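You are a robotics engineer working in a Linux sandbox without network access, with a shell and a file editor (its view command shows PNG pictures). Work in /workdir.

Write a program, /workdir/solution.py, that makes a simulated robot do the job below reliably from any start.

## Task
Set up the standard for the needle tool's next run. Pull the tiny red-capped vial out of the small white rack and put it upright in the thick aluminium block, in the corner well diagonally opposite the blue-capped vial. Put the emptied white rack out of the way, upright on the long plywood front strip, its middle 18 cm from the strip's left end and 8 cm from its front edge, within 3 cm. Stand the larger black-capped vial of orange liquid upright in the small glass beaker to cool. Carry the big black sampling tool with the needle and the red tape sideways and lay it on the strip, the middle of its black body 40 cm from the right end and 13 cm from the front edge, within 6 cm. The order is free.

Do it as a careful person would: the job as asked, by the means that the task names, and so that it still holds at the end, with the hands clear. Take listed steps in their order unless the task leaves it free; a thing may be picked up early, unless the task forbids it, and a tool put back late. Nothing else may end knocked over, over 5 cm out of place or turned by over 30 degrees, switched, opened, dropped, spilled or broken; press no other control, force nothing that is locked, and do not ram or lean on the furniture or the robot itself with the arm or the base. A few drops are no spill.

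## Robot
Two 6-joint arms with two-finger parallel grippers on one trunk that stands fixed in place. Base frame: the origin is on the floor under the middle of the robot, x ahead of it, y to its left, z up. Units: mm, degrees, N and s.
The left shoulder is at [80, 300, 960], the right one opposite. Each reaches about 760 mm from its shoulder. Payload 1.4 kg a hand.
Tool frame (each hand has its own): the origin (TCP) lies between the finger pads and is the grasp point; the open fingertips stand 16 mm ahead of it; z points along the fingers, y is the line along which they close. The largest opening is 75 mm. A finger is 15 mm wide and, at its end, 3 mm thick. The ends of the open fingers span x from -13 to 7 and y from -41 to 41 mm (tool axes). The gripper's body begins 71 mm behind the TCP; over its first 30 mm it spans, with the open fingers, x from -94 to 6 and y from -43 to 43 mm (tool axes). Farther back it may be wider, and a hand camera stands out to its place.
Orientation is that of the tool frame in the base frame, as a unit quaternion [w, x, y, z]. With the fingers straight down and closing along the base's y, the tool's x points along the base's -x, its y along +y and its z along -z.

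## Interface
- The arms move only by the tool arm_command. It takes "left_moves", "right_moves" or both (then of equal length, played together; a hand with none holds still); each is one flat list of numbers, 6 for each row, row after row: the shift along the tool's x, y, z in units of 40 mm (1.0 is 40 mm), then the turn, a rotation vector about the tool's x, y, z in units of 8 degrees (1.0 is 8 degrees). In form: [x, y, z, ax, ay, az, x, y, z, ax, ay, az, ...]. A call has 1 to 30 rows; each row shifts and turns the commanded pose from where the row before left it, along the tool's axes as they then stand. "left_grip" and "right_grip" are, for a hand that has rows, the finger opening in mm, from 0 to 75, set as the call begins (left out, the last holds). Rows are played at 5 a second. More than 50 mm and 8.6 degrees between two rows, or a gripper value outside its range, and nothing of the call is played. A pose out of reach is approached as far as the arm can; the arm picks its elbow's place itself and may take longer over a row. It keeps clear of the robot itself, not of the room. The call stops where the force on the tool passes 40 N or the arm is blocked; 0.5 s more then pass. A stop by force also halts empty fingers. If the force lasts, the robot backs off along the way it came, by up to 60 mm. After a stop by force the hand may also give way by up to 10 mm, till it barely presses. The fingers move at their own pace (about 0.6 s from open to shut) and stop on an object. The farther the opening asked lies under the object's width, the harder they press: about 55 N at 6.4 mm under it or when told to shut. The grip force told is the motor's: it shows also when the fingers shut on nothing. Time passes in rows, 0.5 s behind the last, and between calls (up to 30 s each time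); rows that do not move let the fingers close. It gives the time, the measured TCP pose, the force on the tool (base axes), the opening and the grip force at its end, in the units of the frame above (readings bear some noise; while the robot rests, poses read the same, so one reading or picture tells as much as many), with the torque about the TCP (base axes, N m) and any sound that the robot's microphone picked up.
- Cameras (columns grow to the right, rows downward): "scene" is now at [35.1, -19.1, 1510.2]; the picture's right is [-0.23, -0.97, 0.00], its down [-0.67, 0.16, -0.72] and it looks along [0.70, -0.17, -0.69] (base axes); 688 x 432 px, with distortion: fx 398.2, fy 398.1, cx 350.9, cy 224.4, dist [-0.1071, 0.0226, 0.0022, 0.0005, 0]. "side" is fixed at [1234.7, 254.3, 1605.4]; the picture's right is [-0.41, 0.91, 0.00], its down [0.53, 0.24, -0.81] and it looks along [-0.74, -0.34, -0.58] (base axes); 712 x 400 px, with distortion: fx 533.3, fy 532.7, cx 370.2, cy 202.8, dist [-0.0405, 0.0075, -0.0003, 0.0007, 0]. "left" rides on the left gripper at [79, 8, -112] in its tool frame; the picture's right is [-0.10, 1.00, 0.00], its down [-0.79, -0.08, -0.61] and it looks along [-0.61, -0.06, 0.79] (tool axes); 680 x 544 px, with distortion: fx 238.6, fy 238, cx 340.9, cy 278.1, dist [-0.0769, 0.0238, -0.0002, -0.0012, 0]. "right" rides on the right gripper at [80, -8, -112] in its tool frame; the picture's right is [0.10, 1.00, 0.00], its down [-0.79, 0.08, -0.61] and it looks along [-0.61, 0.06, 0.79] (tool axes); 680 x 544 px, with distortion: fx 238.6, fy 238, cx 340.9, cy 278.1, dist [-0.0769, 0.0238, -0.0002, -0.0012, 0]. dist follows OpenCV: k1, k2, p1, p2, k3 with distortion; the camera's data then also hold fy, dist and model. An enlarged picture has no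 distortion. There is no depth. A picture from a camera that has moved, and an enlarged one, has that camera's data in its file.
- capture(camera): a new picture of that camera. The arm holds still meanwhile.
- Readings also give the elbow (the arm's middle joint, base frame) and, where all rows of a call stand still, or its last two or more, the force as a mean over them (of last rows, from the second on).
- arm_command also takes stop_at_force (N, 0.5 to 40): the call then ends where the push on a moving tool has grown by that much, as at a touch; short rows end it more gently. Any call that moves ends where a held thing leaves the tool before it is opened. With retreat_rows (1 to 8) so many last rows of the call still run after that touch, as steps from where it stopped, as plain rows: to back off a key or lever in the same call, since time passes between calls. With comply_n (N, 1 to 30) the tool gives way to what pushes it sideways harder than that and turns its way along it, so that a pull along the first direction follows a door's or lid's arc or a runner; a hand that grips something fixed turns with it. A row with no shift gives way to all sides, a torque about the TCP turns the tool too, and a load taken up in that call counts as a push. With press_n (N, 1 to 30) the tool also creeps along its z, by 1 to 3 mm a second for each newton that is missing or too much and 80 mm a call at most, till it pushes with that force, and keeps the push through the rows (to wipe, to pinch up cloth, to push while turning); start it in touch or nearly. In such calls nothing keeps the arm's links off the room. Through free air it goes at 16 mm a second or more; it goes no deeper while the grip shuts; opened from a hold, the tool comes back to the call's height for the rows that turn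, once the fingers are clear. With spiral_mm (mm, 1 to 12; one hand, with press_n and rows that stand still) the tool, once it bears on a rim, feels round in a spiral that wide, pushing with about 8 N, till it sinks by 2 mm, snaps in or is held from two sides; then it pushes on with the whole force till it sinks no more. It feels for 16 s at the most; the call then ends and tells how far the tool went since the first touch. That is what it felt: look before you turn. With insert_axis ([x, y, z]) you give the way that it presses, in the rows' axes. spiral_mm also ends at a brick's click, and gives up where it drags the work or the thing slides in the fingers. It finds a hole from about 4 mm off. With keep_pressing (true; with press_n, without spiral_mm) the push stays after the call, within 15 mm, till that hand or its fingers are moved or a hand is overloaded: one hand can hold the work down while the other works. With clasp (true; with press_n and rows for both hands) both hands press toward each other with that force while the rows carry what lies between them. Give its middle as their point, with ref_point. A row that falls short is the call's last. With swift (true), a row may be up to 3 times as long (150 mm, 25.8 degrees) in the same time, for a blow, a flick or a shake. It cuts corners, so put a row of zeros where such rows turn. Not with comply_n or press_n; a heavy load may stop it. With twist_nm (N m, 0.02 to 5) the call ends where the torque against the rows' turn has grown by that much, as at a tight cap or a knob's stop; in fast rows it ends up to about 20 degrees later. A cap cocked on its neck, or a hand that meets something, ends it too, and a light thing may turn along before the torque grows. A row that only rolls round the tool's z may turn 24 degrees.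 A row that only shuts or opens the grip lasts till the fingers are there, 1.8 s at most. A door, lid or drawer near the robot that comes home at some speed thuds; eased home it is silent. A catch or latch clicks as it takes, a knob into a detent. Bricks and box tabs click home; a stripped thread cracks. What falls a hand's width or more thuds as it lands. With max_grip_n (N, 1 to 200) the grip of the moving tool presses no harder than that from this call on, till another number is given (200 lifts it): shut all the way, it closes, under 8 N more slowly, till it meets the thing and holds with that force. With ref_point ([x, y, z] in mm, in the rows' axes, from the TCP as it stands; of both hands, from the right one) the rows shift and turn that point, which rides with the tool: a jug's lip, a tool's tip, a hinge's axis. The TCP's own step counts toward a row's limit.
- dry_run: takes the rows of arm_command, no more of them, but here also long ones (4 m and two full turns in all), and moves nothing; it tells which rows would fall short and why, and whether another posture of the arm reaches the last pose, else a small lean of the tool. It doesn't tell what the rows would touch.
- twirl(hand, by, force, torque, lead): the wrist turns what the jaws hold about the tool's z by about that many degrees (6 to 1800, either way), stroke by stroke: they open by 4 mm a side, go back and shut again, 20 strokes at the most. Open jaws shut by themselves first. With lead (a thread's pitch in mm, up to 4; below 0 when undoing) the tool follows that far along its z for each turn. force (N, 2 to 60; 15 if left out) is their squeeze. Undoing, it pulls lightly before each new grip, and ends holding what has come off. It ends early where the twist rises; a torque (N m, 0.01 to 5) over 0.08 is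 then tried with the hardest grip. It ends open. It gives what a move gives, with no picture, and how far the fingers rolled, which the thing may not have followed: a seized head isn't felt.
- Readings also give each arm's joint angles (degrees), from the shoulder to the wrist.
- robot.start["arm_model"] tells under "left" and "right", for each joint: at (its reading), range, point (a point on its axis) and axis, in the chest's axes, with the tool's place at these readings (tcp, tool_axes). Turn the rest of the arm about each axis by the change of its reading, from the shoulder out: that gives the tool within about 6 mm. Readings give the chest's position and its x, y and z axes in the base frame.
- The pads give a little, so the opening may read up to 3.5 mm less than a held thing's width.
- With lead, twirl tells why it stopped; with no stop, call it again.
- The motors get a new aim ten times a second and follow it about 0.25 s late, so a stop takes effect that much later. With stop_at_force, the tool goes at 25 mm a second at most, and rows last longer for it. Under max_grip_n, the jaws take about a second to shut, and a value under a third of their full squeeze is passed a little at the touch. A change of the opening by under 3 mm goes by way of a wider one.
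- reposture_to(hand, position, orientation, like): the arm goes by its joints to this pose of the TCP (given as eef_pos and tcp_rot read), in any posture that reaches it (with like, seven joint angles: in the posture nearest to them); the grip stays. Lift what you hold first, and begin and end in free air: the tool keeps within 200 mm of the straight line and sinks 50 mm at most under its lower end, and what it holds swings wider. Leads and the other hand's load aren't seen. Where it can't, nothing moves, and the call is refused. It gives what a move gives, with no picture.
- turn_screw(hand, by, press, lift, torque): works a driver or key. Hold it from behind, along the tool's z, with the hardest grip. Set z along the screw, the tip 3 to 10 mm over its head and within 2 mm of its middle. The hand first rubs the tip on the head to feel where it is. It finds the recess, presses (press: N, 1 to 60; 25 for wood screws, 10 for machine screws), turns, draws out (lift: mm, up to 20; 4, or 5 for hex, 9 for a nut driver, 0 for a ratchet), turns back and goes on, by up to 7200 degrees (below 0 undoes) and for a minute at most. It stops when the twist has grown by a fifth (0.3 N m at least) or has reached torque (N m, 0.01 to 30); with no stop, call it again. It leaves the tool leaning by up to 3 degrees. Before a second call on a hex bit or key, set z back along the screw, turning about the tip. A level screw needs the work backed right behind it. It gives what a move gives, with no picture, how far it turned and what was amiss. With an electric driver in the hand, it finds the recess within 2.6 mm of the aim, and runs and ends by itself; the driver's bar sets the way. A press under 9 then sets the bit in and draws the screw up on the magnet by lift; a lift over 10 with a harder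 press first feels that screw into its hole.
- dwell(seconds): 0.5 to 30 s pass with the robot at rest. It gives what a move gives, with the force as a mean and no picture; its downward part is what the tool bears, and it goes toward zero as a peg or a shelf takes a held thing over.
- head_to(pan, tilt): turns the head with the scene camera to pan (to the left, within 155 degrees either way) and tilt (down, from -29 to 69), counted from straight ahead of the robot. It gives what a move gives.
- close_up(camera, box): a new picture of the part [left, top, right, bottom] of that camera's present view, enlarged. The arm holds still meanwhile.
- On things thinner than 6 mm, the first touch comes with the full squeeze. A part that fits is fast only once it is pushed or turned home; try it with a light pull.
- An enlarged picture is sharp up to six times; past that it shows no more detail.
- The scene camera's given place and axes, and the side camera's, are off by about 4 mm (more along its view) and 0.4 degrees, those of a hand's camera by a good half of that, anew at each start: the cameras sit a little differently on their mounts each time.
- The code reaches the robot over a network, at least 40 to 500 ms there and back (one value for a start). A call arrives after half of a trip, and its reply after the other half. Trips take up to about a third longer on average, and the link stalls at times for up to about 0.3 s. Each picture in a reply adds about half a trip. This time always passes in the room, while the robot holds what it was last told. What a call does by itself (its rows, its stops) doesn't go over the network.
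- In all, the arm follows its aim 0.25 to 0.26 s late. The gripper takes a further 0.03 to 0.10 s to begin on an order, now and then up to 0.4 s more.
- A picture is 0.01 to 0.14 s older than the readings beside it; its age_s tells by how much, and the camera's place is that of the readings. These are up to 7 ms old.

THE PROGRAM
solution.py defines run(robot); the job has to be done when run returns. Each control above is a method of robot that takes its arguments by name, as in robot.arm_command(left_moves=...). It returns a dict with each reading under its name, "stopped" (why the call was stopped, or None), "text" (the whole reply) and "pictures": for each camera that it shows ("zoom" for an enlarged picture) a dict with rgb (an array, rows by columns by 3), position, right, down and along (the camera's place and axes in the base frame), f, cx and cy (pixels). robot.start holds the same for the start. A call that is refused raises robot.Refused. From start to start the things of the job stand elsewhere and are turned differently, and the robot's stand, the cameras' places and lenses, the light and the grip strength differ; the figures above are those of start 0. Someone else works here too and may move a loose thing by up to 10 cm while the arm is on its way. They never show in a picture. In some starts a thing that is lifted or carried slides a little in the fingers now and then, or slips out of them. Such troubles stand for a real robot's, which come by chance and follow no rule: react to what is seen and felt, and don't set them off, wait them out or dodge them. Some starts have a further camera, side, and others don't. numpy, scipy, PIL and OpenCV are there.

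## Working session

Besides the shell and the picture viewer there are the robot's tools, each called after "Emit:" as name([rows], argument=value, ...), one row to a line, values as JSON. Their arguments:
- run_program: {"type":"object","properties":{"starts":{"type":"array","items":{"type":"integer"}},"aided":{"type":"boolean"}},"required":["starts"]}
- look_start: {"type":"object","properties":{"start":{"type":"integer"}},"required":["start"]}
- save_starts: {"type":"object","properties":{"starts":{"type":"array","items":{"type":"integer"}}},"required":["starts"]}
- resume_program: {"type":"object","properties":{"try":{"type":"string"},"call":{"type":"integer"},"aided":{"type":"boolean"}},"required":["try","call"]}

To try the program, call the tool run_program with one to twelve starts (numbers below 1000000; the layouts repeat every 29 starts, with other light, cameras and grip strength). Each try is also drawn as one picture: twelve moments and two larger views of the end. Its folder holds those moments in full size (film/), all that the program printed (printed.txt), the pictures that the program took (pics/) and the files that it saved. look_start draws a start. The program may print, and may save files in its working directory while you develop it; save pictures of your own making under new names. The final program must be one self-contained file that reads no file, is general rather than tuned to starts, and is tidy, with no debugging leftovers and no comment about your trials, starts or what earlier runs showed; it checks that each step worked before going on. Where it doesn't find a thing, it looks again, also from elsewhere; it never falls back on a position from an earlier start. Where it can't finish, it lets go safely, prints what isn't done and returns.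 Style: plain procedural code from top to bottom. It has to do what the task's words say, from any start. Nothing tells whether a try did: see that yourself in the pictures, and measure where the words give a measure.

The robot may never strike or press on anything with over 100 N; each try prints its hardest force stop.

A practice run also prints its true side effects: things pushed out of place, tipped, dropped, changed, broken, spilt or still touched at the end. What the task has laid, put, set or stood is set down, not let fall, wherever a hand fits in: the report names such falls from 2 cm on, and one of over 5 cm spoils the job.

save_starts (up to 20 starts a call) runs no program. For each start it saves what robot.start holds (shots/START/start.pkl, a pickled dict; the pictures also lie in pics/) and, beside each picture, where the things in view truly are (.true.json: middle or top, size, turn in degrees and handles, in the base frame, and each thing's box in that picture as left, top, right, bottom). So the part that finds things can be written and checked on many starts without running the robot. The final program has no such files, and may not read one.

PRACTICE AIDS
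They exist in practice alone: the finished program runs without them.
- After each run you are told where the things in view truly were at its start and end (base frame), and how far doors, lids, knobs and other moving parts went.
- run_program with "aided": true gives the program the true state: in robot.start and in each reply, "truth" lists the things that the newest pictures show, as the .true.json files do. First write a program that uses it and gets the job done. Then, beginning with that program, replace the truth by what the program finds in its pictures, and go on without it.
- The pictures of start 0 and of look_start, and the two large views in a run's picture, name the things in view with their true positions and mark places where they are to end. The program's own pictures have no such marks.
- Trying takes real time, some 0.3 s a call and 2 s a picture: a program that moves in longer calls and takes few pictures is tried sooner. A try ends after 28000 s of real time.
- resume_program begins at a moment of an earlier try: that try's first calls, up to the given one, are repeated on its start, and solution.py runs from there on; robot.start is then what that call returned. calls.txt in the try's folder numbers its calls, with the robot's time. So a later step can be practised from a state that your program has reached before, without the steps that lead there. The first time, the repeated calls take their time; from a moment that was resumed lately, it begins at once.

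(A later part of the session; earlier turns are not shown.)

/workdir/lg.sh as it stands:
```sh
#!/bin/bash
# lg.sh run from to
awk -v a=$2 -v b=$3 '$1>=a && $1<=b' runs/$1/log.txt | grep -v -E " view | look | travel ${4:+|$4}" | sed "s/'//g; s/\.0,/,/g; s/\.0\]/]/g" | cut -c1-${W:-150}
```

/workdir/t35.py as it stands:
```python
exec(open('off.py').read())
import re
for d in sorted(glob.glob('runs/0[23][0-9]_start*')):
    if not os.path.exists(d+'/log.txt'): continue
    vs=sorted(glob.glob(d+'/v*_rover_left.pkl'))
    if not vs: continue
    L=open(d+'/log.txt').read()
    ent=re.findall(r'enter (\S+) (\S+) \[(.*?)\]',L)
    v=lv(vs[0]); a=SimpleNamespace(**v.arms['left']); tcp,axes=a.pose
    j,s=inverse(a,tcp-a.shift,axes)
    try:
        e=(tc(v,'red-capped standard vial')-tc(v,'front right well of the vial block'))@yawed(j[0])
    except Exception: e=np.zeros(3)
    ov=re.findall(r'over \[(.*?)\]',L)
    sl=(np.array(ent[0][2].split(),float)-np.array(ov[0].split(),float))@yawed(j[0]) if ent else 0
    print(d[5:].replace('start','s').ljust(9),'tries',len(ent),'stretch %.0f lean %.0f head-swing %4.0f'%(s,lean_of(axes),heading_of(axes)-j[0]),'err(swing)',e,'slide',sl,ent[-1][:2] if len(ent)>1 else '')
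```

Emit:
run_program(starts=[9,10,12,13,19,23,25,26,34,43,104,115], aided=true)

```text
start 9: the program ran to its end; ended at 428 s after 178 calls; force stops 0; side effects: none; picture: runs/039_start9/film.png
truly, at the start (base frame, mm): red-capped standard vial middle [569.0, 438.0, 926.0], turned -90.0 degrees; front right well of the vial block top [573.0, 95.0, 926.0], turned -90.0 degrees; reaction vial middle [480.0, 220.0, 942.0], turned -90.0 degrees; small beaker middle [506.0, 163.0, 944.0], turned -91.0 degrees; white vial rack middle [605.0, 420.0, 915.0], turned -90.0 degrees; plywood front strip top [571.0, -85.0, 907.0], turned -90.0 degrees; needle sampling tool middle [637.0, -151.0, 948.0], turned -4.0 degrees; syringe plunger middle [589.0, -96.0, 931.0], slid to 0.0 (shut 0.0, open 30.0); vial cap middle [569.0, 438.0, 942.0], turned -90.0 degrees; solvent vial middle [625.0, -93.0, 961.0], turned -4.0 degrees; lab wipe cloth middle [603.0, 748.0, 872.0]; solvent vial cap middle [626.0, -87.0, 961.0], turned -4.0 degrees; solvent vial middle [678.0, -97.0, 961.0], turned -4.0 degrees; reaction vial cap middle [480.0, 220.0, 975.0], turned -90.0 degrees
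truly, at the end (base frame, mm): red-capped standard vial middle [574.0, 96.0, 942.0], turned -81.0 degrees; front right well of the vial block top [573.0, 95.0, 926.0], turned -90.0 degrees; reaction vial middle [512.0, 161.0, 946.0], turned -52.0 degrees; small beaker middle [506.0, 163.0, 944.0], turned -91.0 degrees; white vial rack middle [519.0, 371.0, 915.0], turned -90.0 degrees; plywood front strip top [571.0, -85.0, 907.0], turned -90.0 degrees; needle sampling tool middle [548.0, -346.0, 948.0], turned 0.0 degrees; syringe plunger middle [496.0, -294.0, 931.0], slid to 0.0 (shut 0.0, open 30.0); solvent vial middle [532.0, -290.0, 961.0], turned -1.0 degrees; solvent vial cap middle [532.0, -283.0, 961.0], turned -1.0 degrees
truly, parts that move: syringe plunger slides from 0 (shut) to 30 (open) mm: 0 at the start, 0 to 0 on the way, 0 at the end; chromatograph power switch turns from -12 (shut) to 12 (open) degrees: 12 at the start, 12 to 12 on the way, 12 at the end; heat knob turns from 0 (shut) to 270 (open) degrees: 0 at the start, 0 to 0 on the way, 0 at the end; hotplate power switch turns from -12 (shut) to 12 (open) degrees: 12 at the start, 12 to 12 on the way, 12 at the end
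All is done.

start 10: the program ran to its end; ended at 372 s after 171 calls; force stops 0; side effects: none; picture: runs/039_start10/film.png
truly, at the start (base frame, mm): red-capped standard vial middle [672.0, 336.0, 926.0], turned -90.0 degrees; front right well of the vial block top [623.0, 95.0, 926.0], turned -90.0 degrees; reaction vial middle [530.0, 220.0, 942.0], turned -90.0 degrees; small beaker middle [545.0, 69.0, 944.0], turned 163.0 degrees; white vial rack middle [708.0, 318.0, 915.0], turned -90.0 degrees; plywood front strip top [621.0, -85.0, 907.0], turned -90.0 degrees; needle sampling tool middle [615.0, -228.0, 948.0], turned -15.0 degrees; reaction vial cap middle [530.0, 220.0, 975.0], turned -90.0 degrees; syringe plunger middle [577.0, -165.0, 931.0], slid to 0.0 (shut 0.0, open 30.0); solvent vial middle [613.0, -169.0, 961.0], turned -15.0 degrees; vial cap middle [672.0, 336.0, 942.0], turned -90.0 degrees; solvent vial cap middle [615.0, -163.0, 961.0], turned -15.0 degrees; solvent vial middle [665.0, -182.0, 961.0], turned -15.0 degrees; aluminum vial block middle [650.0, 140.0, 927.0], turned -90.0 degrees; sample vial middle [677.0, 185.0, 942.0], turned -90.0 degrees; vial cap middle [677.0, 185.0, 958.0], turned -90.0 degrees
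truly, at the end (base frame, mm): red-capped standard vial middle [623.0, 95.0, 942.0], turned -152.0 degrees; front right well of the vial block top [623.0, 95.0, 926.0], turned -90.0 degrees; reaction vial middle [550.0, 66.0, 946.0], turned -106.0 degrees; small beaker middle [545.0, 69.0, 944.0], turned 163.0 degrees; white vial rack middle [567.0, 368.0, 915.0], turned -90.0 degrees; plywood front strip top [621.0, -85.0, 907.0], turned -90.0 degrees; needle sampling tool middle [593.0, -353.0, 948.0], turned 0.0 degrees
truly, parts that move: syringe plunger slides from 0 (shut) to 30 (open) mm: 0 at the start, 0 to 0 on the way, 0 at the end; heat knob turns from 0 (shut) to 270 (open) degrees: 0 at the start, 0 to 0 on the way, 0 at the end; hotplate power switch turns from -12 (shut) to 12 (open) degrees: 12 at the start, 12 to 12 on the way, 12 at the end; stir knob turns from 0 (shut) to 270 (open) degrees: 0 at the start, 0 to 0 on the way, 0 at the end
All is done.

start 12: the program ran to its end; ended at 423 s after 189 calls; force stops 0; side effects: none; picture: runs/039_start12/film.png
truly, at the start (base frame, mm): red-capped standard vial middle [511.0, 279.0, 926.0], turned -90.0 degrees; front right well of the vial block top [623.0, 45.0, 926.0], turned -90.0 degrees; reaction vial middle [530.0, 170.0, 942.0], turned -90.0 degrees; small beaker middle [519.0, -12.0, 944.0], turned 176.0 degrees; white vial rack middle [547.0, 261.0, 915.0], turned -90.0 degrees; plywood front strip top [621.0, -135.0, 907.0], turned -90.0 degrees; needle sampling tool middle [631.0, -273.0, 948.0], turned -11.0 degrees; syringe plunger middle [589.0, -213.0, 931.0], slid to 0.0 (shut 0.0, open 30.0); solvent vial middle [625.0, -214.0, 961.0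], turned -11.0 degrees; solvent vial cap middle [627.0, -208.0, 961.0], turned -11.0 degrees; solvent vial middle [677.0, -224.0, 961.0], turned -11.0 degrees; solvent vial cap middle [679.0, -218.0, 961.0], turned -11.0 degrees; vial cap middle [511.0, 279.0, 942.0], turned -90.0 degrees; lab wipe cloth middle [653.0, 698.0, 872.0]
truly, at the end (base frame, mm): red-capped standard vial middle [624.0, 45.0, 942.0], turned -111.0 degrees; front right well of the vial block top [623.0, 45.0, 926.0], turned -90.0 degrees; reaction vial middle [519.0, -15.0, 946.0], turned -109.0 degrees; small beaker middle [519.0, -12.0, 944.0], turned 176.0 degrees; white vial rack middle [569.0, 317.0, 915.0], turned -90.0 degrees; plywood front strip top [621.0, -135.0, 907.0], turned -90.0 degrees; needle sampling tool middle [599.0, -397.0, 948.0], turned -1.0 degrees; syringe plunger middle [548.0, -345.0, 931.0], slid to 0.0 (shut 0.0, open 30.0); solvent vial middle [584.0, -341.0, 961.0], turned -1.0 degrees
truly, parts that move: syringe plunger slides from 0 (shut) to 30 (open) mm: 0 at the start, 0 to 0 on the way, 0 at the end
Trouble with putting the emptied rack away: stopped in row 8 (left hand): the held thing left the tool; the commanded pose is now the measured one.
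All is done.

start 13: the program ran to its end; ended at 1332 s after 553 calls; force stops 0; side effects: none; picture: runs/039_start13/film.png
truly, at the start (base frame, mm): front right well of the vial block top [623.0, 45.0, 926.0], turned -90.0 degrees; reaction vial middle [530.0, 170.0, 942.0], turned -90.0 degrees; small beaker middle [522.0, 86.0, 944.0], turned -178.0 degrees; white vial rack middle [711.0, 211.0, 915.0], turned -90.0 degrees; plywood front strip top [621.0, -135.0, 907.0], turned -90.0 degrees; needle sampling tool middle [646.0, -307.0, 948.0], turned -4.0 degrees; reaction vial cap middle [530.0, 170.0, 975.0], turned -90.0 degrees; syringe plunger middle [597.0, -252.0, 931.0], slid to 0.0 (shut 0.0, open 30.0); solvent vial middle [634.0, -249.0, 961.0], turned -4.0 degrees; solvent vial cap middle [634.0, -243.0, 961.0], turned -4.0 degrees; solvent vial middle [687.0, -253.0, 961.0], turned -4.0 degrees; solvent vial cap middle [687.0, -247.0, 961.0], turned -4.0 degrees; sample vial middle [677.0, 135.0, 942.0], turned -90.0 degrees; aluminum vial block middle [650.0, 90.0, 927.0], turned -90.0 degrees; vial cap middle [677.0, 135.0, 958.0], turned -90.0 degrees
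truly, at the end (base frame, mm): red-capped standard vial middle [698.0, 271.0, 913.0], turned -159.0 degrees; front right well of the vial block top [623.0, 45.0, 926.0], turned -90.0 degrees; reaction vial middle [523.0, 83.0, 946.0], turned -100.0 degrees; small beaker middle [522.0, 86.0, 944.0], turned -178.0 degrees; white vial rack middle [712.0, 211.0, 915.0], turned -90.0 degrees; plywood front strip top [621.0, -135.0, 907.0], turned -90.0 degrees; needle sampling tool middle [646.0, -307.0, 948.0], turned -4.0 degrees
truly, parts that move: syringe plunger slides from 0 (shut) to 30 (open) mm: 0 at the start, 0 to 0 on the way, 0 at the end; hotplate power switch turns from -12 (shut) to 12 (open) degrees: 12 at the start, 12 to 12 on the way, 12 at the end; heat knob turns from 0 (shut) to 270 (open) degrees: 0 at the start, 0 to 0 on the way, 0 at the end; stir knob turns from 0 (shut) to 270 (open) degrees: 0 at the start, 0 to 0 on the way, 0 at the end
Trouble with moving the red-capped vial to the block: the vial does not go into the rack.
Trouble with moving the red-capped vial to the block: the red-capped vial is not in the rack.
Trouble with moving the red-capped vial to the block: the red-capped vial is not in the rack.
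Trouble with moving the red-capped vial to the block: the red-capped vial is not in the rack.
Trouble with moving the red-capped vial to the block: the red-capped vial is not in the rack.
Trouble with laying the sampling tool aside: the tool is not where it was.
Trouble with laying the sampling tool aside: the tool is not where it was.
Trouble with laying the sampling tool aside: the tool is not where it was.
Trouble with laying the sampling tool aside: the tool is not where it was.
Trouble with laying the sampling tool aside: the tool is not where it was.
Not done: moving the red-capped vial to the block; putting the emptied rack away; laying the sampling tool aside.

start 19: the program ran to its end; ended at 397 s after 191 calls; force stops 0; side effects: none; picture: runs/039_start19/film.png
truly, at the start (base frame, mm): red-capped standard vial middle [570.0, 461.0, 926.0], turned -90.0 degrees; front right well of the vial block top [623.0, 145.0, 926.0], turned -90.0 degrees; reaction vial middle [530.0, 270.0, 942.0], turned -90.0 degrees; small beaker middle [526.0, 153.0, 944.0], turned -70.0 degrees; white vial rack middle [606.0, 443.0, 915.0], turned -90.0 degrees; plywood front strip top [621.0, -35.0, 907.0], turned -90.0 degrees; needle sampling tool middle [624.0, -122.0, 948.0], turned 8.0 degrees; syringe plunger middle [565.0, -78.0, 931.0], slid to 0.0 (shut 0.0, open 30.0); solvent vial middle [600.0, -68.0, 961.0], turned 8.0 degrees; solvent vial cap middle [599.0, -62.0, 961.0], turned 8.0 degrees; solvent vial middle [653.0, -61.0, 961.0], turned 8.0 degrees; vial cap middle [570.0, 461.0, 942.0], turned -90.0 degrees; solvent vial cap middle [652.0, -54.0, 961.0], turned 8.0 degrees; reaction vial cap middle [530.0, 270.0, 975.0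], turned -90.0 degrees
truly, at the end (base frame, mm): red-capped standard vial middle [624.0, 145.0, 942.0], turned -139.0 degrees; front right well of the vial block top [623.0, 145.0, 926.0], turned -90.0 degrees; reaction vial middle [531.0, 152.0, 946.0], turned -104.0 degrees; small beaker middle [526.0, 153.0, 944.0], turned -70.0 degrees; white vial rack middle [571.0, 421.0, 915.0], turned -90.0 degrees; plywood front strip top [621.0, -35.0, 907.0], turned -90.0 degrees; needle sampling tool middle [594.0, -298.0, 948.0], turned 0.0 degrees
truly, parts that move: syringe plunger slides from 0 (shut) to 30 (open) mm: 0 at the start, 0 to 0 on the way, 0 at the end; hotplate power switch turns from -12 (shut) to 12 (open) degrees: 12 at the start, 12 to 12 on the way, 12 at the end; heat knob turns from 0 (shut) to 270 (open) degrees: 0 at the start, 0 to 0 on the way, 0 at the end
All is done.

start 23: the program ran to its end; ended at 347 s after 172 calls; force stops 0; side effects: none; picture: runs/039_start23/film.png
truly, at the start (base frame, mm): red-capped standard vial middle [686.0, 367.0, 926.0], turned -90.0 degrees; front right well of the vial block top [623.0, 95.0, 926.0], turned -90.0 degrees; reaction vial middle [530.0, 220.0, 942.0], turned -90.0 degrees; small beaker middle [545.0, 148.0, 944.0], turned -98.0 degrees; white vial rack middle [722.0, 349.0, 915.0], turned -90.0 degrees; plywood front strip top [621.0, -85.0, 907.0], turned -90.0 degrees; needle sampling tool middle [610.0, -154.0, 948.0], turned 177.0 degrees; solvent vial cap middle [570.0, -215.0, 961.0], turned 177.0 degrees; solvent vial middle [570.0, -209.0, 961.0], turned 177.0 degrees; solvent vial cap middle [623.0, -218.0, 961.0], turned 177.0 degrees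; solvent vial middle [623.0, -211.0, 961.0], turned 177.0 degrees; lab wipe cloth middle [653.0, 748.0, 872.0]
truly, at the end (base frame, mm): red-capped standard vial middle [624.0, 94.0, 942.0], turned -149.0 degrees; front right well of the vial block top [623.0, 95.0, 926.0], turned -90.0 degrees; reaction vial middle [546.0, 147.0, 946.0], turned -75.0 degrees; small beaker middle [545.0, 148.0, 944.0], turned -97.0 degrees; white vial rack middle [573.0, 368.0, 915.0], turned -89.0 degrees; plywood front strip top [621.0, -85.0, 907.0], turned -90.0 degrees; needle sampling tool middle [636.0, -292.0, 948.0], turned 180.0 degrees; solvent vial cap middle [599.0, -355.0, 961.0], turned 180.0 degrees
truly, parts that move: hotplate power switch turns from -12 (shut) to 12 (open) degrees: 12 at the start, 12 to 12 on the way, 12 at the end; heat knob turns from 0 (shut) to 270 (open) degrees: 0 at the start, 0 to 0 on the way, 0 at the end; chromatograph power switch turns from -12 (shut) to 12 (open) degrees: 12 at the start, 12 to 12 on the way, 12 at the end; syringe plunger slides from 0 (shut) to 30 (open) mm: 0 at the start, 0 to 0 on the way, 0 at the end; stir knob turns from 0 (shut) to 270 (open) degrees: 0 at the start, 0 to 0 on the way, 0 at the end
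All is done.

start 25: the program ran to its end; ended at 331 s after 168 calls; force stops 0; side effects: none; picture: runs/039_start25/film.png
truly, at the start (base frame, mm): red-capped standard vial middle [641.0, 414.0, 926.0], turned -90.0 degrees; front right well of the vial block top [623.0, 145.0, 926.0], turned -90.0 degrees; reaction vial middle [530.0, 270.0, 942.0], turned -90.0 degrees; small beaker middle [518.0, 184.0, 944.0], turned 82.0 degrees; white vial rack middle [677.0, 396.0, 915.0], turned -90.0 degrees; plywood front strip top [621.0, -35.0, 907.0], turned -90.0 degrees; needle sampling tool middle [638.0, -171.0, 948.0], turned 161.0 degrees; solvent vial cap middle [583.0, -219.0, 961.0], turned 161.0 degrees; solvent vial middle [585.0, -213.0, 961.0], turned 161.0 degrees; solvent vial cap middle [633.0, -236.0, 961.0], turned 161.0 degrees; solvent vial middle [635.0, -230.0, 961.0], turned 161.0 degrees; vial cap middle [641.0, 414.0, 942.0], turned -90.0 degrees; reaction vial cap middle [530.0, 270.0, 975.0], turned -90.0 degrees; lab wipe cloth middle [653.0, 798.0, 872.0]
truly, at the end (base frame, mm): red-capped standard vial middle [624.0, 144.0, 942.0], turned -93.0 degrees; front right well of the vial block top [623.0, 145.0, 926.0], turned -90.0 degrees; reaction vial middle [522.0, 184.0, 946.0], turned -100.0 degrees; small beaker middle [518.0, 184.0, 944.0], turned 82.0 degrees; white vial rack middle [569.0, 415.0, 915.0], turned -89.0 degrees; plywood front strip top [621.0, -35.0, 907.0], turned -90.0 degrees; needle sampling tool middle [641.0, -247.0, 948.0], turned 180.0 degrees
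truly, parts that move: hotplate power switch turns from -12 (shut) to 12 (open) degrees: 12 at the start, 12 to 12 on the way, 12 at the end; heat knob turns from 0 (shut) to 270 (open) degrees: 0 at the start, 0 to 0 on the way, 0 at the end; stir knob turns from 0 (shut) to 270 (open) degrees: 0 at the start, 0 to 0 on the way, 0 at the end; chromatograph power switch turns from -12 (shut) to 12 (open) degrees: 12 at the start, 12 to 12 on the way, 12 at the end
All is done.

start 26: the program ran to its end; ended at 368 s after 178 calls; force stops 0; side effects: none; picture: runs/039_start26/film.png
truly, at the start (base frame, mm): red-capped standard vial middle [639.0, 310.0, 926.0], turned -90.0 degrees; front right well of the vial block top [623.0, 95.0, 926.0], turned -90.0 degrees; reaction vial middle [530.0, 220.0, 942.0], turned -90.0 degrees; small beaker middle [537.0, 71.0, 944.0], turned 174.0 degrees; white vial rack middle [675.0, 292.0, 915.0], turned -90.0 degrees; plywood front strip top [621.0, -85.0, 907.0], turned -90.0 degrees; needle sampling tool middle [629.0, -223.0, 948.0], turned -160.0 degrees; reaction vial cap middle [530.0, 220.0, 975.0], turned -90.0 degrees; solvent vial middle [614.0, -289.0, 961.0], turned -160.0 degrees; solvent vial cap middle [616.0, -295.0, 961.0], turned -160.0 degrees; vial cap middle [639.0, 310.0, 942.0], turned -90.0 degrees; solvent vial middle [664.0, -271.0, 961.0], turned -160.0 degrees; solvent vial cap middle [666.0, -277.0, 961.0], turned -160.0 degrees; aluminum vial block middle [650.0, 140.0, 927.0], turned -90.0 degrees; sample vial middle [677.0, 185.0, 942.0], turned -90.0 degrees; vial cap middle [677.0, 185.0, 958.0], turned -90.0 degrees
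truly, at the end (base frame, mm): red-capped standard vial middle [624.0, 95.0, 942.0], turned -147.0 degrees; front right well of the vial block top [623.0, 95.0, 926.0], turned -90.0 degrees; reaction vial middle [538.0, 70.0, 946.0], turned -106.0 degrees; small beaker middle [537.0, 71.0, 944.0], turned 174.0 degrees; white vial rack middle [566.0, 370.0, 915.0], turned -90.0 degrees; plywood front strip top [621.0, -85.0, 907.0], turned -90.0 degrees; needle sampling tool middle [635.0, -302.0, 948.0], turned 180.0 degrees; solvent vial cap middle [598.0, -365.0, 961.0], turned 180.0 degrees; solvent vial middle [598.0, -358.0, 961.0], turned 180.0 degrees
truly, parts that move: hotplate power switch turns from -12 (shut) to 12 (open) degrees: 12 at the start, 12 to 12 on the way, 12 at the end; syringe plunger slides from 0 (shut) to 30 (open) mm: 0 at the start, 0 to 0 on the way, 0 at the end; heat knob turns from 0 (shut) to 270 (open) degrees: 0 at the start, 0 to 0 on the way, 0 at the end; stir knob turns from 0 (shut) to 270 (open) degrees: 0 at the start, 0 to 0 on the way, 0 at the end
All is done.

start 34: the program ran to its end; ended at 387 s after 164 calls; force stops 0; side effects: none; picture: runs/039_start34/film.png
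truly, at the start (base frame, mm): front right well of the vial block top [523.0, 95.0, 926.0], turned -90.0 degrees; reaction vial middle [430.0, 220.0, 942.0], turned -90.0 degrees; small beaker middle [450.0, 75.0, 944.0], turned -52.0 degrees; white vial rack middle [648.0, 327.0, 915.0], turned -90.0 degrees; plywood front strip top [521.0, -85.0, 907.0], turned -90.0 degrees; needle sampling tool middle [528.0, -214.0, 948.0], turned -2.0 degrees; reaction vial cap middle [430.0, 220.0, 975.0], turned -90.0 degrees; syringe plunger middle [477.0, -161.0, 931.0], slid to 0.0 (shut 0.0, open 30.0); solvent vial middle [514.0, -157.0, 961.0], turned -2.0 degrees; aluminum vial block middle [550.0, 140.0, 927.0], turned -90.0 degrees; solvent vial cap middle [514.0, -151.0, 961.0], turned -2.0 degrees; sample vial middle [577.0, 185.0, 942.0], turned -90.0 degrees; vial cap middle [577.0, 185.0, 958.0], turned -90.0 degrees; solvent vial middle [567.0, -159.0, 961.0], turned -2.0 degrees; solvent vial cap middle [567.0, -152.0, 961.0], turned -2.0 degrees
truly, at the end (base frame, mm): red-capped standard vial middle [524.0, 94.0, 942.0], turned -168.0 degrees; front right well of the vial block top [523.0, 95.0, 926.0], turned -90.0 degrees; reaction vial middle [450.0, 73.0, 946.0], turned -108.0 degrees; small beaker middle [450.0, 75.0, 944.0], turned -52.0 degrees; white vial rack middle [478.0, 367.0, 915.0], turned -90.0 degrees; plywood front strip top [521.0, -85.0, 907.0], turned -90.0 degrees; needle sampling tool middle [496.0, -342.0, 948.0], turned -2.0 degrees; syringe plunger middle [446.0, -289.0, 931.0], slid to 0.0 (shut 0.0, open 30.0); solvent vial middle [483.0, -286.0, 961.0], turned -2.0 degrees; lab wipe cloth middle [553.0, 748.0, 872.0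]; solvent vial cap middle [483.0, -279.0, 961.0], turned -2.0 degrees; solvent vial middle [536.0, -287.0, 961.0], turned -2.0 degrees
truly, parts that move: syringe plunger slides from 0 (shut) to 30 (open) mm: 0 at the start, 0 to 0 on the way, 0 at the end; hotplate power switch turns from -12 (shut) to 12 (open) degrees: 12 at the start, 12 to 12 on the way, 12 at the end; heat knob turns from 0 (shut) to 270 (open) degrees: 0 at the start, 0 to 0 on the way, 0 at the end; stir knob turns from 0 (shut) to 270 (open) degrees: 0 at the start, 0 to 0 on the way, 0 at the end; chromatograph power switch turns from -12 (shut) to 12 (open) degrees: 12 at the start, 12 to 12 on the way, 12 at the end
All is done.

start 43: the program ran to its end; ended at 420 s after 201 calls; force stops 0; side effects: none; picture: runs/039_start43/film.png
truly, at the start (base frame, mm): red-capped standard vial middle [617.0, 426.0, 926.0], turned -90.0 degrees; front right well of the vial block top [673.0, 95.0, 926.0], turned -90.0 degrees; reaction vial middle [580.0, 220.0, 942.0], turned -90.0 degrees; small beaker middle [584.0, 111.0, 944.0], turned -66.0 degrees; white vial rack middle [653.0, 408.0, 915.0], turned -90.0 degrees; plywood front strip top [671.0, -85.0, 907.0], turned -90.0 degrees; needle sampling tool middle [683.0, -182.0, 948.0], turned -11.0 degrees; syringe plunger middle [642.0, -121.0, 931.0], slid to 0.0 (shut 0.0, open 30.0); solvent vial middle [678.0, -123.0, 961.0], turned -11.0 degrees; solvent vial cap middle [679.0, -117.0, 961.0], turned -11.0 degrees; solvent vial middle [730.0, -133.0, 961.0], turned -11.0 degrees; vial cap middle [617.0, 426.0, 942.0], turned -90.0 degrees; solvent vial cap middle [731.0, -127.0, 961.0], turned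 -11.0 degrees
truly, at the end (base frame, mm): red-capped standard vial middle [674.0, 95.0, 942.0], turned -134.0 degrees; front right well of the vial block top [673.0, 95.0, 926.0], turned -90.0 degrees; reaction vial middle [586.0, 107.0, 946.0], turned -101.0 degrees; small beaker middle [584.0, 111.0, 944.0], turned -66.0 degrees; white vial rack middle [619.0, 372.0, 915.0], turned -90.0 degrees; plywood front strip top [671.0, -85.0, 907.0], turned -90.0 degrees; needle sampling tool middle [645.0, -347.0, 948.0], turned -1.0 degrees
truly, parts that move: syringe plunger slides from 0 (shut) to 30 (open) mm: 0 at the start, 0 to 0 on the way, -0 at the end; heat knob turns from 0 (shut) to 270 (open) degrees: 0 at the start, 0 to 0 on the way, 0 at the end; hotplate power switch turns from -12 (shut) to 12 (open) degrees: 12 at the start, 12 to 12 on the way, 12 at the end
All is done.

start 104: the program ran to its end; ended at 378 s after 188 calls; force stops 0; side effects: none; picture: runs/039_start104/film.png
truly, at the start (base frame, mm): red-capped standard vial middle [665.0, 335.0, 926.0], turned -90.0 degrees; front right well of the vial block top [623.0, 95.0, 926.0], turned -90.0 degrees; reaction vial middle [530.0, 220.0, 942.0], turned -90.0 degrees; small beaker middle [548.0, 70.0, 944.0], turned 146.0 degrees; white vial rack middle [701.0, 317.0, 915.0], turned -90.0 degrees; needle sampling tool middle [584.0, -189.0, 948.0], turned -1.0 degrees; syringe plunger middle [532.0, -137.0, 931.0], slid to 0.0 (shut 0.0, open 30.0); solvent vial middle [568.0, -132.0, 961.0], turned -1.0 degrees; solvent vial cap middle [568.0, -126.0, 961.0], turned -1.0 degrees; solvent vial middle [621.0, -133.0, 961.0], turned -1.0 degrees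; solvent vial cap middle [621.0, -126.0, 961.0], turned -1.0 degrees; lab wipe cloth middle [653.0, 748.0, 872.0]; reaction vial cap middle [530.0, 220.0, 975.0], turned -90.0 degrees
truly, at the end (base frame, mm): red-capped standard vial middle [623.0, 95.0, 942.0], turned -155.0 degrees; front right well of the vial block top [623.0, 95.0, 926.0], turned -90.0 degrees; reaction vial middle [551.0, 66.0, 946.0], turned -106.0 degrees; small beaker middle [548.0, 70.0, 944.0], turned 146.0 degrees; white vial rack middle [573.0, 373.0, 915.0], turned -90.0 degrees; plywood front strip top [621.0, -85.0, 907.0], turned -90.0 degrees; needle sampling tool middle [592.0, -357.0, 948.0], turned 0.0 degrees; syringe plunger middle [540.0, -305.0, 931.0], slid to 0.0 (shut 0.0, open 30.0)
truly, parts that move: syringe plunger slides from 0 (shut) to 30 (open) mm: 0 at the start, 0 to 0 on the way, 0 at the end; heat knob turns from 0 (shut) to 270 (open) degrees: 0 at the start, 0 to 0 on the way, 0 at the end; hotplate power switch turns from -12 (shut) to 12 (open) degrees: 12 at the start, 12 to 12 on the way, 12 at the end; stir knob turns from 0 (shut) to 270 (open) degrees: 0 at the start, 0 to 0 on the way, 0 at the end; chromatograph power switch turns from -12 (shut) to 12 (open) degrees: 12 at the start, 12 to 12 on the way, 12 at the end
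Trouble with laying the sampling tool aside: stopped in row 9 (right hand): the held thing left the tool; the commanded pose is now the measured one.
All is done.

start 115: the program ran to its end; ended at 334 s after 161 calls; force stops 0; side effects: none; picture: runs/039_start115/film.png
truly, at the start (base frame, mm): red-capped standard vial middle [467.0, 293.0, 926.0], turned -90.0 degrees; front right well of the vial block top [573.0, 95.0, 926.0], turned -90.0 degrees; reaction vial middle [480.0, 220.0, 942.0], turned -90.0 degrees; small beaker middle [503.0, 149.0, 944.0], turned 157.0 degrees; white vial rack middle [503.0, 275.0, 915.0], turned -90.0 degrees; plywood front strip top [571.0, -85.0, 907.0], turned -90.0 degrees; needle sampling tool middle [567.0, -144.0, 948.0], turned 0.0 degrees; vial cap middle [467.0, 293.0, 942.0], turned -90.0 degrees; reaction vial cap middle [480.0, 220.0, 975.0], turned -90.0 degrees; syringe plunger middle [514.0, -93.0, 931.0], slid to 0.0 (shut 0.0, open 30.0); solvent vial middle [550.0, -87.0, 961.0], turned 0.0 degrees; aluminum vial block middle [600.0, 140.0, 927.0], turned -90.0 degrees; sample vial middle [627.0, 185.0, 942.0], turned -90.0 degrees; vial cap middle [627.0, 185.0, 958.0], turned -90.0 degrees; solvent vial cap middle [550.0, -81.0, 961.0], turned 0.0 degrees; solvent vial middle [603.0, -87.0, 961.0], turned 0.0 degrees
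truly, at the end (base frame, mm): front right well of the vial block top [573.0, 95.0, 926.0], turned -90.0 degrees; reaction vial middle [505.0, 146.0, 946.0], turned -93.0 degrees; small beaker middle [503.0, 149.0, 944.0], turned 157.0 degrees; white vial rack middle [521.0, 372.0, 915.0], turned -89.0 degrees; plywood front strip top [571.0, -85.0, 907.0], turned -90.0 degrees; needle sampling tool middle [547.0, -349.0, 948.0], turned 0.0 degrees; syringe plunger middle [494.0, -298.0, 931.0], slid to 0.0 (shut 0.0, open 30.0); solvent vial middle [530.0, -293.0, 961.0], turned 0.0 degrees
truly, parts that move: syringe plunger slides from 0 (shut) to 30 (open) mm: 0 at the start, 0 to 0 on the way, 0 at the end; hotplate power switch turns from -12 (shut) to 12 (open) degrees: 12 at the start, 12 to 12 on the way, 12 at the end; heat knob turns from 0 (shut) to 270 (open) degrees: 0 at the start, 0 to 0 on the way, 0 at the end
All is done.
```

```bash
cd /workdir && python t35.py | grep ^039; ./lg.sh 039_start13 0 2000 "settle" | grep -v "find orange vial" | head -230
```

```text
039_s10   tries 1 stretch 498 lean 52 head-swing  -45 err(swing) [-2.2  0.5 41. ] slide [  1.3  -1.2 -15.8] 
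039_s104  tries 1 stretch 500 lean 52 head-swing  -50 err(swing) [ 1.   0.2 46. ] slide [ -1.6  -0.6 -21.8] 
039_s115  tries 1 stretch 485 lean 40 head-swing    4 err(swing) [-0.4  0.9 41. ] slide [ -0.    0.1 -17.8] 
039_s12   tries 1 stretch 499 lean 48 head-swing   -1 err(swing) [-1.4 -1.7 40. ] slide [ -0.1  -0.2 -16.8] 
039_s13   tries 34 stretch 507 lean 50 head-swing  -26 err(swing) [ 2.2 -0.3 44. ] slide [ 2.9 -0.7 -7. ] ('-4.80', '-4.00')
039_s19   tries 1 stretch 490 lean 44 head-swing  -19 err(swing) [-2.  -0.4 44. ] slide [  1.4   0.8 -17.6] 
039_s23   tries 1 stretch 507 lean 50 head-swing  -40 err(swing) [ 0.2 -1.  44. ] slide [ -0.6   0.5 -19.7] 
039_s25   tries 1 stretch 495 lean 44 head-swing   29 err(swing) [-0.9 -0.3 44. ] slide [  0.2   0.7 -21.4] 
039_s26   tries 3 stretch 500 lean 54 head-swing  -43 err(swing) [-1.6  2.7 45. ] slide [ 4.8 -1.4 -9.1] ('-1.80', '-2.00')
039_s34   tries 1 stretch 450 lean 46 head-swing  -57 err(swing) [-1.2  0.7 45. ] slide [  0.7   1.3 -17.8] 
039_s43   tries 1 stretch 502 lean 52 head-swing  -15 err(swing) [-1.  -0.3 43. ] slide [  0.1   0.5 -19.9] 
039_s9    tries 2 stretch 489 lean 46 head-swing   55 err(swing) [-1.7 -1.  42. ] slide [ 1.9  0.7 -6.2] ('-1.80', '2.00')
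13 find left end [501.3 506.9  -0.2] 0.98 0.92 [-11.3  -6.9]
13 find right end [ 497.8 -790.5    0.1] 0.85 0.84 [-7.8 10.5]
13 find block [664.1  91.2  -0.2] 0.98 0.72 [-14.1  -1.2]
13 find rack [726.7 213.1  -0.2] 0.82 0.99 [-15.7  -2.1]
13 find beaker [532.3  86.8   0. ] 0.70 0.91 [-10.3  -0.8]
13 find tool body [ 676.2 -254.1   -4.4] 0.78 0.50 [-16.1   2.8]
13 find tool [ 672.3 -256.2   -4. ] 1.00 [-12.2   4.9]
29 mount left [-1.53 -4.44  1.19] 0.62
43 mount right [ 0.79  3.16 -0.21] 0.64
50 find block [664.   91.1  -0.1] 0.96 0.72 [-14.   -1.1]
50 find rack [726.6 213.   -0.5] 0.83 1.00 [-15.6  -2. ]
50 find beaker [532.6  86.7   0. ] 0.71 0.94 [-10.6  -0.7]
50 hold [ 25.5  46.  -15. ]
63 sight orange vial [10.1 -3.7 -8. ] yaw 0.0 0.95 shift [10.1 -3.7 -8. ]
66 sight orange vial [-0.6  0.5  1.5] yaw 0.0 0.95 shift [ 9.5 -3.2 -6.5]
87 grasp 20.20 26.50
87 held_at [1.3 0.  7.7]
89 MOVED reaction vial [530, 170, 942] -> [530, 170, 961] -90.00 1
93 MOVED reaction vial [530, 170, 961] -> [480, 104, 1026] -99.00 1
93 sight beaker [-3.6 -0.4  0. ] yaw 0.0 0.88 shift [ 5.9 -3.6 -6.5]
93 TRUTH orange vial {centre: [480, 104, 1026], yaw: -99, tilt: 1}
97 MOVED reaction vial [480, 104, 1026] -> [520, 84, 1028] -99.00 1
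101 MOVED reaction vial [520, 84, 1028] -> [520, 84, 955] -99.00 1
103 MOVED reaction vial [520, 84, 955] -> [522, 83, 946] -99.00 1
106 down 3 0.24 [ 1.2 -1.3  0.1]
106 TRUTH orange vial {centre: [523, 83, 946], yaw: -99, tilt: 1}
106 TRUTH beaker {centre: [522, 86, 944], yaw: -178, tilt: 0}
118 find block [664.   91.1  -0.1] 0.97 0.72 [-14.   -1.1]
118 find rack [726.5 213.   -0.5] 0.83 1.00 [-15.5  -2. ]
118 find beaker [533.4  86.8   0. ] 0.61 0.88 [-11.4  -0.8]
118 find block [664.   91.1  -0.1] 0.97 0.72 [-14.   -1.1]
118 find rack [726.5 213.   -0.4] 0.83 1.00 [-15.5  -2. ]
118 inspect block [-6.  -3.6  0.1] -5.00 0.68
118 blue 3 1.14
118 red in well -0.07
118 inspect block [-6.  -3.6  0.1] -5.00 0.68
118 blue 3 1.15
118 inspect rack [ 0.6 -1.9  0.3] 1.00 0.96
118 red 2 0.81
118 hold [26.5 50.  -6.2]
141 sight rack [3.7 2.5 2.1] yaw 0.5 0.92 shift [ 9.6 -1.1 -4.4]
145 sight rack [ 0.5 -0.4 -3. ] yaw -0.1 0.87 shift [10.1 -1.4 -7.3]
158 grasp 11.80 23.80
158 held_at [ 0.8 -0.6  9.4]
161 MOVED red-capped standard vial [675, 228, 926] -> [676, 228, 956] -90.00 4
166 MOVED red-capped standard vial [676, 228, 956] -> [623, 46, 996] -128.00 5
166 sight block [-3.5  0.4  3.1] yaw 0.4 0.68 shift [ 6.6 -1.1 -4.2]
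174 MOVED red-capped standard vial [623, 46, 996] -> [627, 45, 970] -129.00 4
180 sight block [-0.6 -1.8 -0.4] yaw -0.1 0.68 shift [ 6.  -2.8 -4.6]
202 TRUTH red {centre: [625, 44, 970], yaw: -129, tilt: 4}
202 over [ 0.8 -0.7 28.1]
207 MOVED red-capped standard vial [625, 44, 970] -> [628, 43, 963] -129.00 5
207 enter -1.80 0.00 [ 3.3 -2.3 21.1]
212 MOVED red-capped standard vial [628, 43, 963] -> [626, 44, 974] -129.00 4
230 TRUTH red {centre: [626, 47, 976], yaw: -129, tilt: 4}
230 over [ 1.1  0.1 34. ]
236 MOVED red-capped standard vial [626, 47, 976] -> [630, 46, 963] -129.00 5
236 enter -1.80 2.00 [ 4.1 -0.8 21.1]
241 MOVED red-capped standard vial [630, 46, 963] -> [627, 44, 976] -128.00 4
259 TRUTH red {centre: [626, 44, 980], yaw: -129, tilt: 4}
259 over [ 1.9  0.2 38. ]
264 MOVED red-capped standard vial [626, 44, 980] -> [627, 43, 963] -128.00 4
264 enter -1.80 -2.00 [ 2.9 -0.7 21. ]
268 MOVED red-capped standard vial [627, 43, 963] -> [625, 44, 979] -128.00 4
286 TRUTH red {centre: [624, 43, 983], yaw: -129, tilt: 4}
286 over [ 2.5 -1.1 41.3]
292 MOVED red-capped standard vial [624, 43, 983] -> [622, 44, 959] -129.00 4
292 enter -4.80 0.00 [ 1.5 -0.4 17.9]
298 MOVED red-capped standard vial [622, 44, 959] -> [631, 41, 981] -128.00 4
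314 MOVED red-capped standard vial [631, 43, 982] -> [630, 43, 974] -128.00 3
317 MOVED red-capped standard vial [630, 43, 974] -> [629, 41, 981] -129.00 4
317 TRUTH red {centre: [629, 41, 981], yaw: -129, tilt: 4}
317 over [ 2.1 -1.8 39.4]
323 MOVED red-capped standard vial [629, 41, 981] -> [629, 41, 964] -128.00 4
323 enter 1.20 0.00 [ 2.1 -2.5 21.7]
326 MOVED red-capped standard vial [629, 41, 964] -> [624, 43, 973] -128.00 3
329 MOVED red-capped standard vial [624, 43, 973] -> [625, 46, 980] -128.00 3
342 MOVED red-capped standard vial [624, 45, 973] -> [625, 46, 982] -128.00 4
345 MOVED red-capped standard vial [625, 46, 982] -> [625, 47, 976] -128.00 3
345 TRUTH red {centre: [625, 47, 976], yaw: -128, tilt: 3}
345 over [ 3.2 -1.1 33.9]
350 MOVED red-capped standard vial [625, 47, 976] -> [627, 46, 963] -128.00 4
350 enter -4.80 2.00 [ 5.4 -1.7 21.5]
355 MOVED red-capped standard vial [627, 46, 963] -> [625, 44, 980] -128.00 3
373 TRUTH red {centre: [626, 44, 973], yaw: -128, tilt: 3}
373 over [ 5.5 -0.2 32.1]
378 MOVED red-capped standard vial [626, 44, 973] -> [627, 43, 963] -128.00 4
378 enter -4.80 -2.00 [ 6.  -1.6 21.3]
385 MOVED red-capped standard vial [627, 43, 963] -> [632, 42, 980] -128.00 3
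400 MOVED red-capped standard vial [632, 43, 979] -> [631, 42, 973] -128.00 2
403 MOVED red-capped standard vial [631, 42, 973] -> [634, 43, 979] -128.00 3
403 TRUTH red {centre: [634, 43, 979], yaw: -128, tilt: 3}
403 over [ 6.2 -1.9 37.7]
409 MOVED red-capped standard vial [634, 43, 979] -> [633, 43, 963] -128.00 3
409 enter 1.20 2.00 [ 5.2 -2.8 21.8]
414 MOVED red-capped standard vial [633, 43, 963] -> [632, 41, 978] -128.00 3
433 TRUTH red {centre: [629, 39, 974], yaw: -128, tilt: 2}
433 over [ 2.7 -2.9 33. ]
439 MOVED red-capped standard vial [629, 39, 974] -> [632, 38, 963] -128.00 3
439 enter 1.20 -2.00 [ 6.1 -2.6 21.5]
443 MOVED red-capped standard vial [632, 38, 963] -> [630, 45, 991] -128.00 3
446 MOVED red-capped standard vial [630, 45, 991] -> [630, 46, 980] -128.00 2
461 TRUTH red {centre: [630, 46, 979], yaw: -128, tilt: 3}
461 over [ 5.3 -1.2 37.3]
467 MOVED red-capped standard vial [630, 46, 979] -> [632, 45, 963] -128.00 3
467 enter -1.80 4.00 [ 5.5 -4.3 21.6]
472 MOVED red-capped standard vial [632, 45, 963] -> [629, 39, 979] -128.00 3
490 MOVED red-capped standard vial [628, 39, 980] -> [627, 39, 974] -128.00 2
490 TRUTH red {centre: [627, 39, 974], yaw: -128, tilt: 2}
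490 over [ 5.2 -1.4 32.9]
495 MOVED red-capped standard vial [627, 39, 974] -> [630, 38, 963] -128.00 3
495 enter -1.80 -4.00 [ 7.1 -3.7 21.7]
499 MOVED red-capped standard vial [630, 38, 963] -> [620, 42, 971] -128.00 1
508 MOVED red-capped standard vial [624, 44, 973] -> [624, 45, 981] -127.00 2
514 MOVED red-capped standard vial [624, 44, 976] -> [622, 44, 967] -128.00 1
517 MOVED red-capped standard vial [622, 44, 967] -> [623, 44, 976] -127.00 2
517 TRUTH red {centre: [623, 44, 976], yaw: -127, tilt: 2}
517 over [ 5.2 -2.2 34.4]
522 MOVED red-capped standard vial [623, 44, 976] -> [626, 42, 963] -128.00 3
522 enter -7.80 0.00 [ 8.3 -3.7 21.2]
530 MOVED red-capped standard vial [626, 42, 963] -> [635, 39, 976] -128.00 2
538 MOVED red-capped standard vial [636, 40, 976] -> [634, 41, 969] -127.00 1
542 MOVED red-capped standard vial [634, 41, 969] -> [636, 42, 975] -127.00 2
544 MOVED red-capped standard vial [636, 42, 975] -> [636, 39, 963] -127.00 1
548 MOVED red-capped standard vial [636, 39, 963] -> [636, 39, 978] -127.00 2
548 TRUTH red {centre: [636, 39, 978], yaw: -127, tilt: 2}
548 over [ 4.3 -3.3 35.2]
554 MOVED red-capped standard vial [636, 39, 978] -> [637, 38, 963] -127.00 3
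554 enter 4.20 0.00 [ 8.  -2.8 21.2]
558 MOVED red-capped standard vial [637, 38, 963] -> [623, 44, 965] -127.00 1
561 MOVED red-capped standard vial [623, 44, 965] -> [624, 48, 972] -127.00 1
564 MOVED red-capped standard vial [624, 48, 972] -> [623, 48, 963] -127.00 1
567 MOVED red-capped standard vial [623, 48, 963] -> [624, 46, 969] -127.00 1
576 TRUTH red {centre: [624, 46, 971], yaw: -127, tilt: 1}
576 over [ 6.2 -1.6 29.6]
581 MOVED red-capped standard vial [624, 46, 971] -> [629, 44, 963] -127.00 3
581 enter -7.80 2.00 [ 9.6 -4.1 20.9]
586 MOVED red-capped standard vial [629, 44, 963] -> [624, 44, 981] -127.00 2
589 MOVED red-capped standard vial [624, 44, 981] -> [622, 44, 971] -127.00 1
595 MOVED red-capped standard vial [622, 42, 966] -> [623, 42, 973] -127.00 2
598 MOVED red-capped standard vial [623, 42, 973] -> [624, 42, 967] -127.00 1
604 MOVED red-capped standard vial [623, 44, 964] -> [624, 43, 971] -127.00 1
604 TRUTH red {centre: [624, 43, 971], yaw: -127, tilt: 1}
604 over [ 6.9 -1.6 29.5]
609 MOVED red-capped standard vial [624, 43, 971] -> [628, 41, 963] -127.00 3
609 enter -7.80 -2.00 [ 8.9 -4.5 21.3]
615 MOVED red-capped standard vial [628, 41, 963] -> [627, 44, 972] -128.00 1
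633 TRUTH red {centre: [629, 48, 967], yaw: -127, tilt: 1}
633 over [ 6.3 -1.7 25.2]
638 enter -4.80 4.00 [10.1 -3.1 21.3]
643 MOVED red-capped standard vial [633, 46, 963] -> [625, 42, 979] -127.00 2
646 MOVED red-capped standard vial [625, 42, 979] -> [626, 40, 965] -127.00 1
661 TRUTH red {centre: [625, 39, 973], yaw: -127, tilt: 1}
661 over [ 5.1 -3.2 31.2]
667 MOVED red-capped standard vial [625, 39, 973] -> [628, 37, 963] -127.00 3
667 enter -4.80 -4.00 [ 8.7 -3.5 21.3]
674 MOVED red-capped standard vial [628, 37, 963] -> [684, 221, 975] -88.00 1
674 sight rack [ 3.8 -0.4  1. ] yaw 0.2 1.00 shift [ 9.8 -3.2 -3.6]
680 MOVED red-capped standard vial [684, 221, 975] -> [679, 226, 942] -88.00 1
698 sight rack [-0.4  1.  -1.2] yaw -0.0 0.88 shift [ 9.4 -2.2 -4.8]
700 MOVED red-capped standard vial [680, 229, 949] -> [679, 229, 943] -87.00 1
718 TRUTH red {centre: [678, 229, 948], yaw: -87, tilt: 1}
718 over [ 2.6 -0.7 22.7]
722 MOVED red-capped standard vial [678, 229, 948] -> [683, 228, 939] -87.00 2
722 enter -1.80 0.00 [ 7.6 -0.4 12.9]
726 MOVED red-capped standard vial [683, 228, 939] -> [679, 229, 953] -87.00 1
729 MOVED red-capped standard vial [679, 229, 953] -> [680, 231, 940] -87.00 1
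735 MOVED red-capped standard vial [680, 232, 943] -> [679, 230, 950] -87.00 1
738 MOVED red-capped standard vial [679, 230, 950] -> [679, 231, 943] -87.00 1
744 TRUTH red {centre: [680, 231, 947], yaw: -87, tilt: 1}
744 over [ 4.6 -0.4 20.7]
748 MOVED red-capped standard vial [680, 231, 947] -> [684, 231, 939] -87.00 2
748 enter -1.80 2.00 [ 7.9 -1.1 13.3]
752 MOVED red-capped standard vial [684, 231, 939] -> [681, 228, 960] -87.00 2
755 MOVED red-capped standard vial [681, 228, 960] -> [680, 227, 945] -87.00 1
770 TRUTH red {centre: [680, 227, 947], yaw: -87, tilt: 0}
770 over [ 5.3 -0.3 21.3]
774 MOVED red-capped standard vial [680, 227, 947] -> [684, 227, 939] -87.00 2
774 enter -1.80 -2.00 [ 8.5 -1.7 12.9]
778 MOVED red-capped standard vial [684, 227, 939] -> [674, 228, 942] -87.00 1
787 MOVED red-capped standard vial [676, 230, 944] -> [678, 228, 953] -87.00 1
790 MOVED red-capped standard vial [678, 228, 953] -> [677, 229, 946] -87.00 1
796 TRUTH red {centre: [678, 228, 948], yaw: -87, tilt: 1}
796 over [ 5.3 -1.8 22. ]
800 MOVED red-capped standard vial [678, 228, 948] -> [681, 228, 939] -87.00 2
800 enter -4.80 0.00 [ 8.8 -0.8 13. ]
805 MOVED red-capped standard vial [681, 228, 939] -> [683, 228, 949] -87.00 1
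823 TRUTH red {centre: [683, 228, 947], yaw: -87, tilt: 0}
823 over [ 5.1 -2.  21.7]
827 MOVED red-capped standard vial [683, 228, 947] -> [687, 227, 939] -87.00 1
827 enter 1.20 0.00 [ 8.6 -1.6 13.3]
831 MOVED red-capped standard vial [687, 227, 939] -> [675, 228, 941] -87.00 1
834 MOVED red-capped standard vial [675, 228, 941] -> [677, 230, 950] -87.00 1
849 TRUTH red {centre: [678, 231, 945], yaw: -87, tilt: 1}
849 over [ 6.  -0.5 19.7]
853 MOVED red-capped standard vial [678, 231, 945] -> [681, 230, 939] -87.00 2
853 enter -4.80 2.00 [ 8.7 -2.1 13.3]
857 MOVED red-capped standard vial [682, 230, 939] -> [674, 229, 947] -87.00 0
875 TRUTH red {centre: [678, 226, 949], yaw: -87, tilt: 0}
875 over [ 5.8 -1.6 22.9]
879 MOVED red-capped standard vial [678, 226, 949] -> [680, 226, 939] -87.00 1
879 enter -4.80 -2.00 [ 8.1 -1.2 13. ]
884 MOVED red-capped standard vial [680, 226, 939] -> [683, 229, 951] -87.00 1
903 MOVED red-capped standard vial [684, 231, 945] -> [685, 231, 957] -87.00 1
903 TRUTH red {centre: [685, 231, 957], yaw: -87, tilt: 1}
903 over [ 6.1 -1.  31.3]
909 MOVED red-capped standard vial [685, 231, 957] -> [688, 230, 939] -87.00 2
909 enter 1.20 2.00 [ 8.6 -0.7 13.2]
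912 MOVED red-capped standard vial [688, 230, 939] -> [681, 228, 951] -87.00 0
931 TRUTH red {centre: [684, 226, 948], yaw: -87, tilt: 0}
931 over [ 5.4 -1.1 22.7]
935 MOVED red-capped standard vial [684, 226, 948] -> [688, 226, 939] -87.00 2
935 enter 1.20 -2.00 [ 9.2 -0.7 13.4]
938 MOVED red-capped standard vial [688, 226, 939] -> [679, 230, 945] -87.00 0
956 TRUTH red {centre: [681, 232, 944], yaw: -87, tilt: 0}
956 over [ 5.5 -1.3 18.7]
960 MOVED red-capped standard vial [681, 232, 944] -> [686, 231, 939] -87.00 1
960 enter -1.80 4.00 [ 9.7 -1.  13. ]
964 MOVED red-capped standard vial [686, 231, 939] -> [680, 228, 952] -86.00 0
973 MOVED red-capped standard vial [682, 225, 947] -> [681, 225, 955] -87.00 1
982 TRUTH red {centre: [682, 225, 951], yaw: -87, tilt: 0}
982 over [ 7.1 -1.4 25.3]
987 MOVED red-capped standard vial [682, 225, 951] -> [685, 224, 939] -87.00 1
987 enter -1.80 -4.00 [ 9.6 -0.1 13. ]
991 MOVED red-capped standard vial [685, 224, 939] -> [677, 227, 946] -87.00 0
1000 MOVED red-capped standard vial [674, 231, 947] -> [678, 230, 952] -86.00 0
1006 MOVED red-capped standard vial [675, 229, 947] -> [676, 230, 955] -86.00 1
1009 MOVED red-capped standard vial [676, 230, 955] -> [676, 228, 944] -87.00 0
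1009 TRUTH red {centre: [676, 228, 944], yaw: -87, tilt: 0}
1009 over [ 6.8 -1.3 18.9]
```

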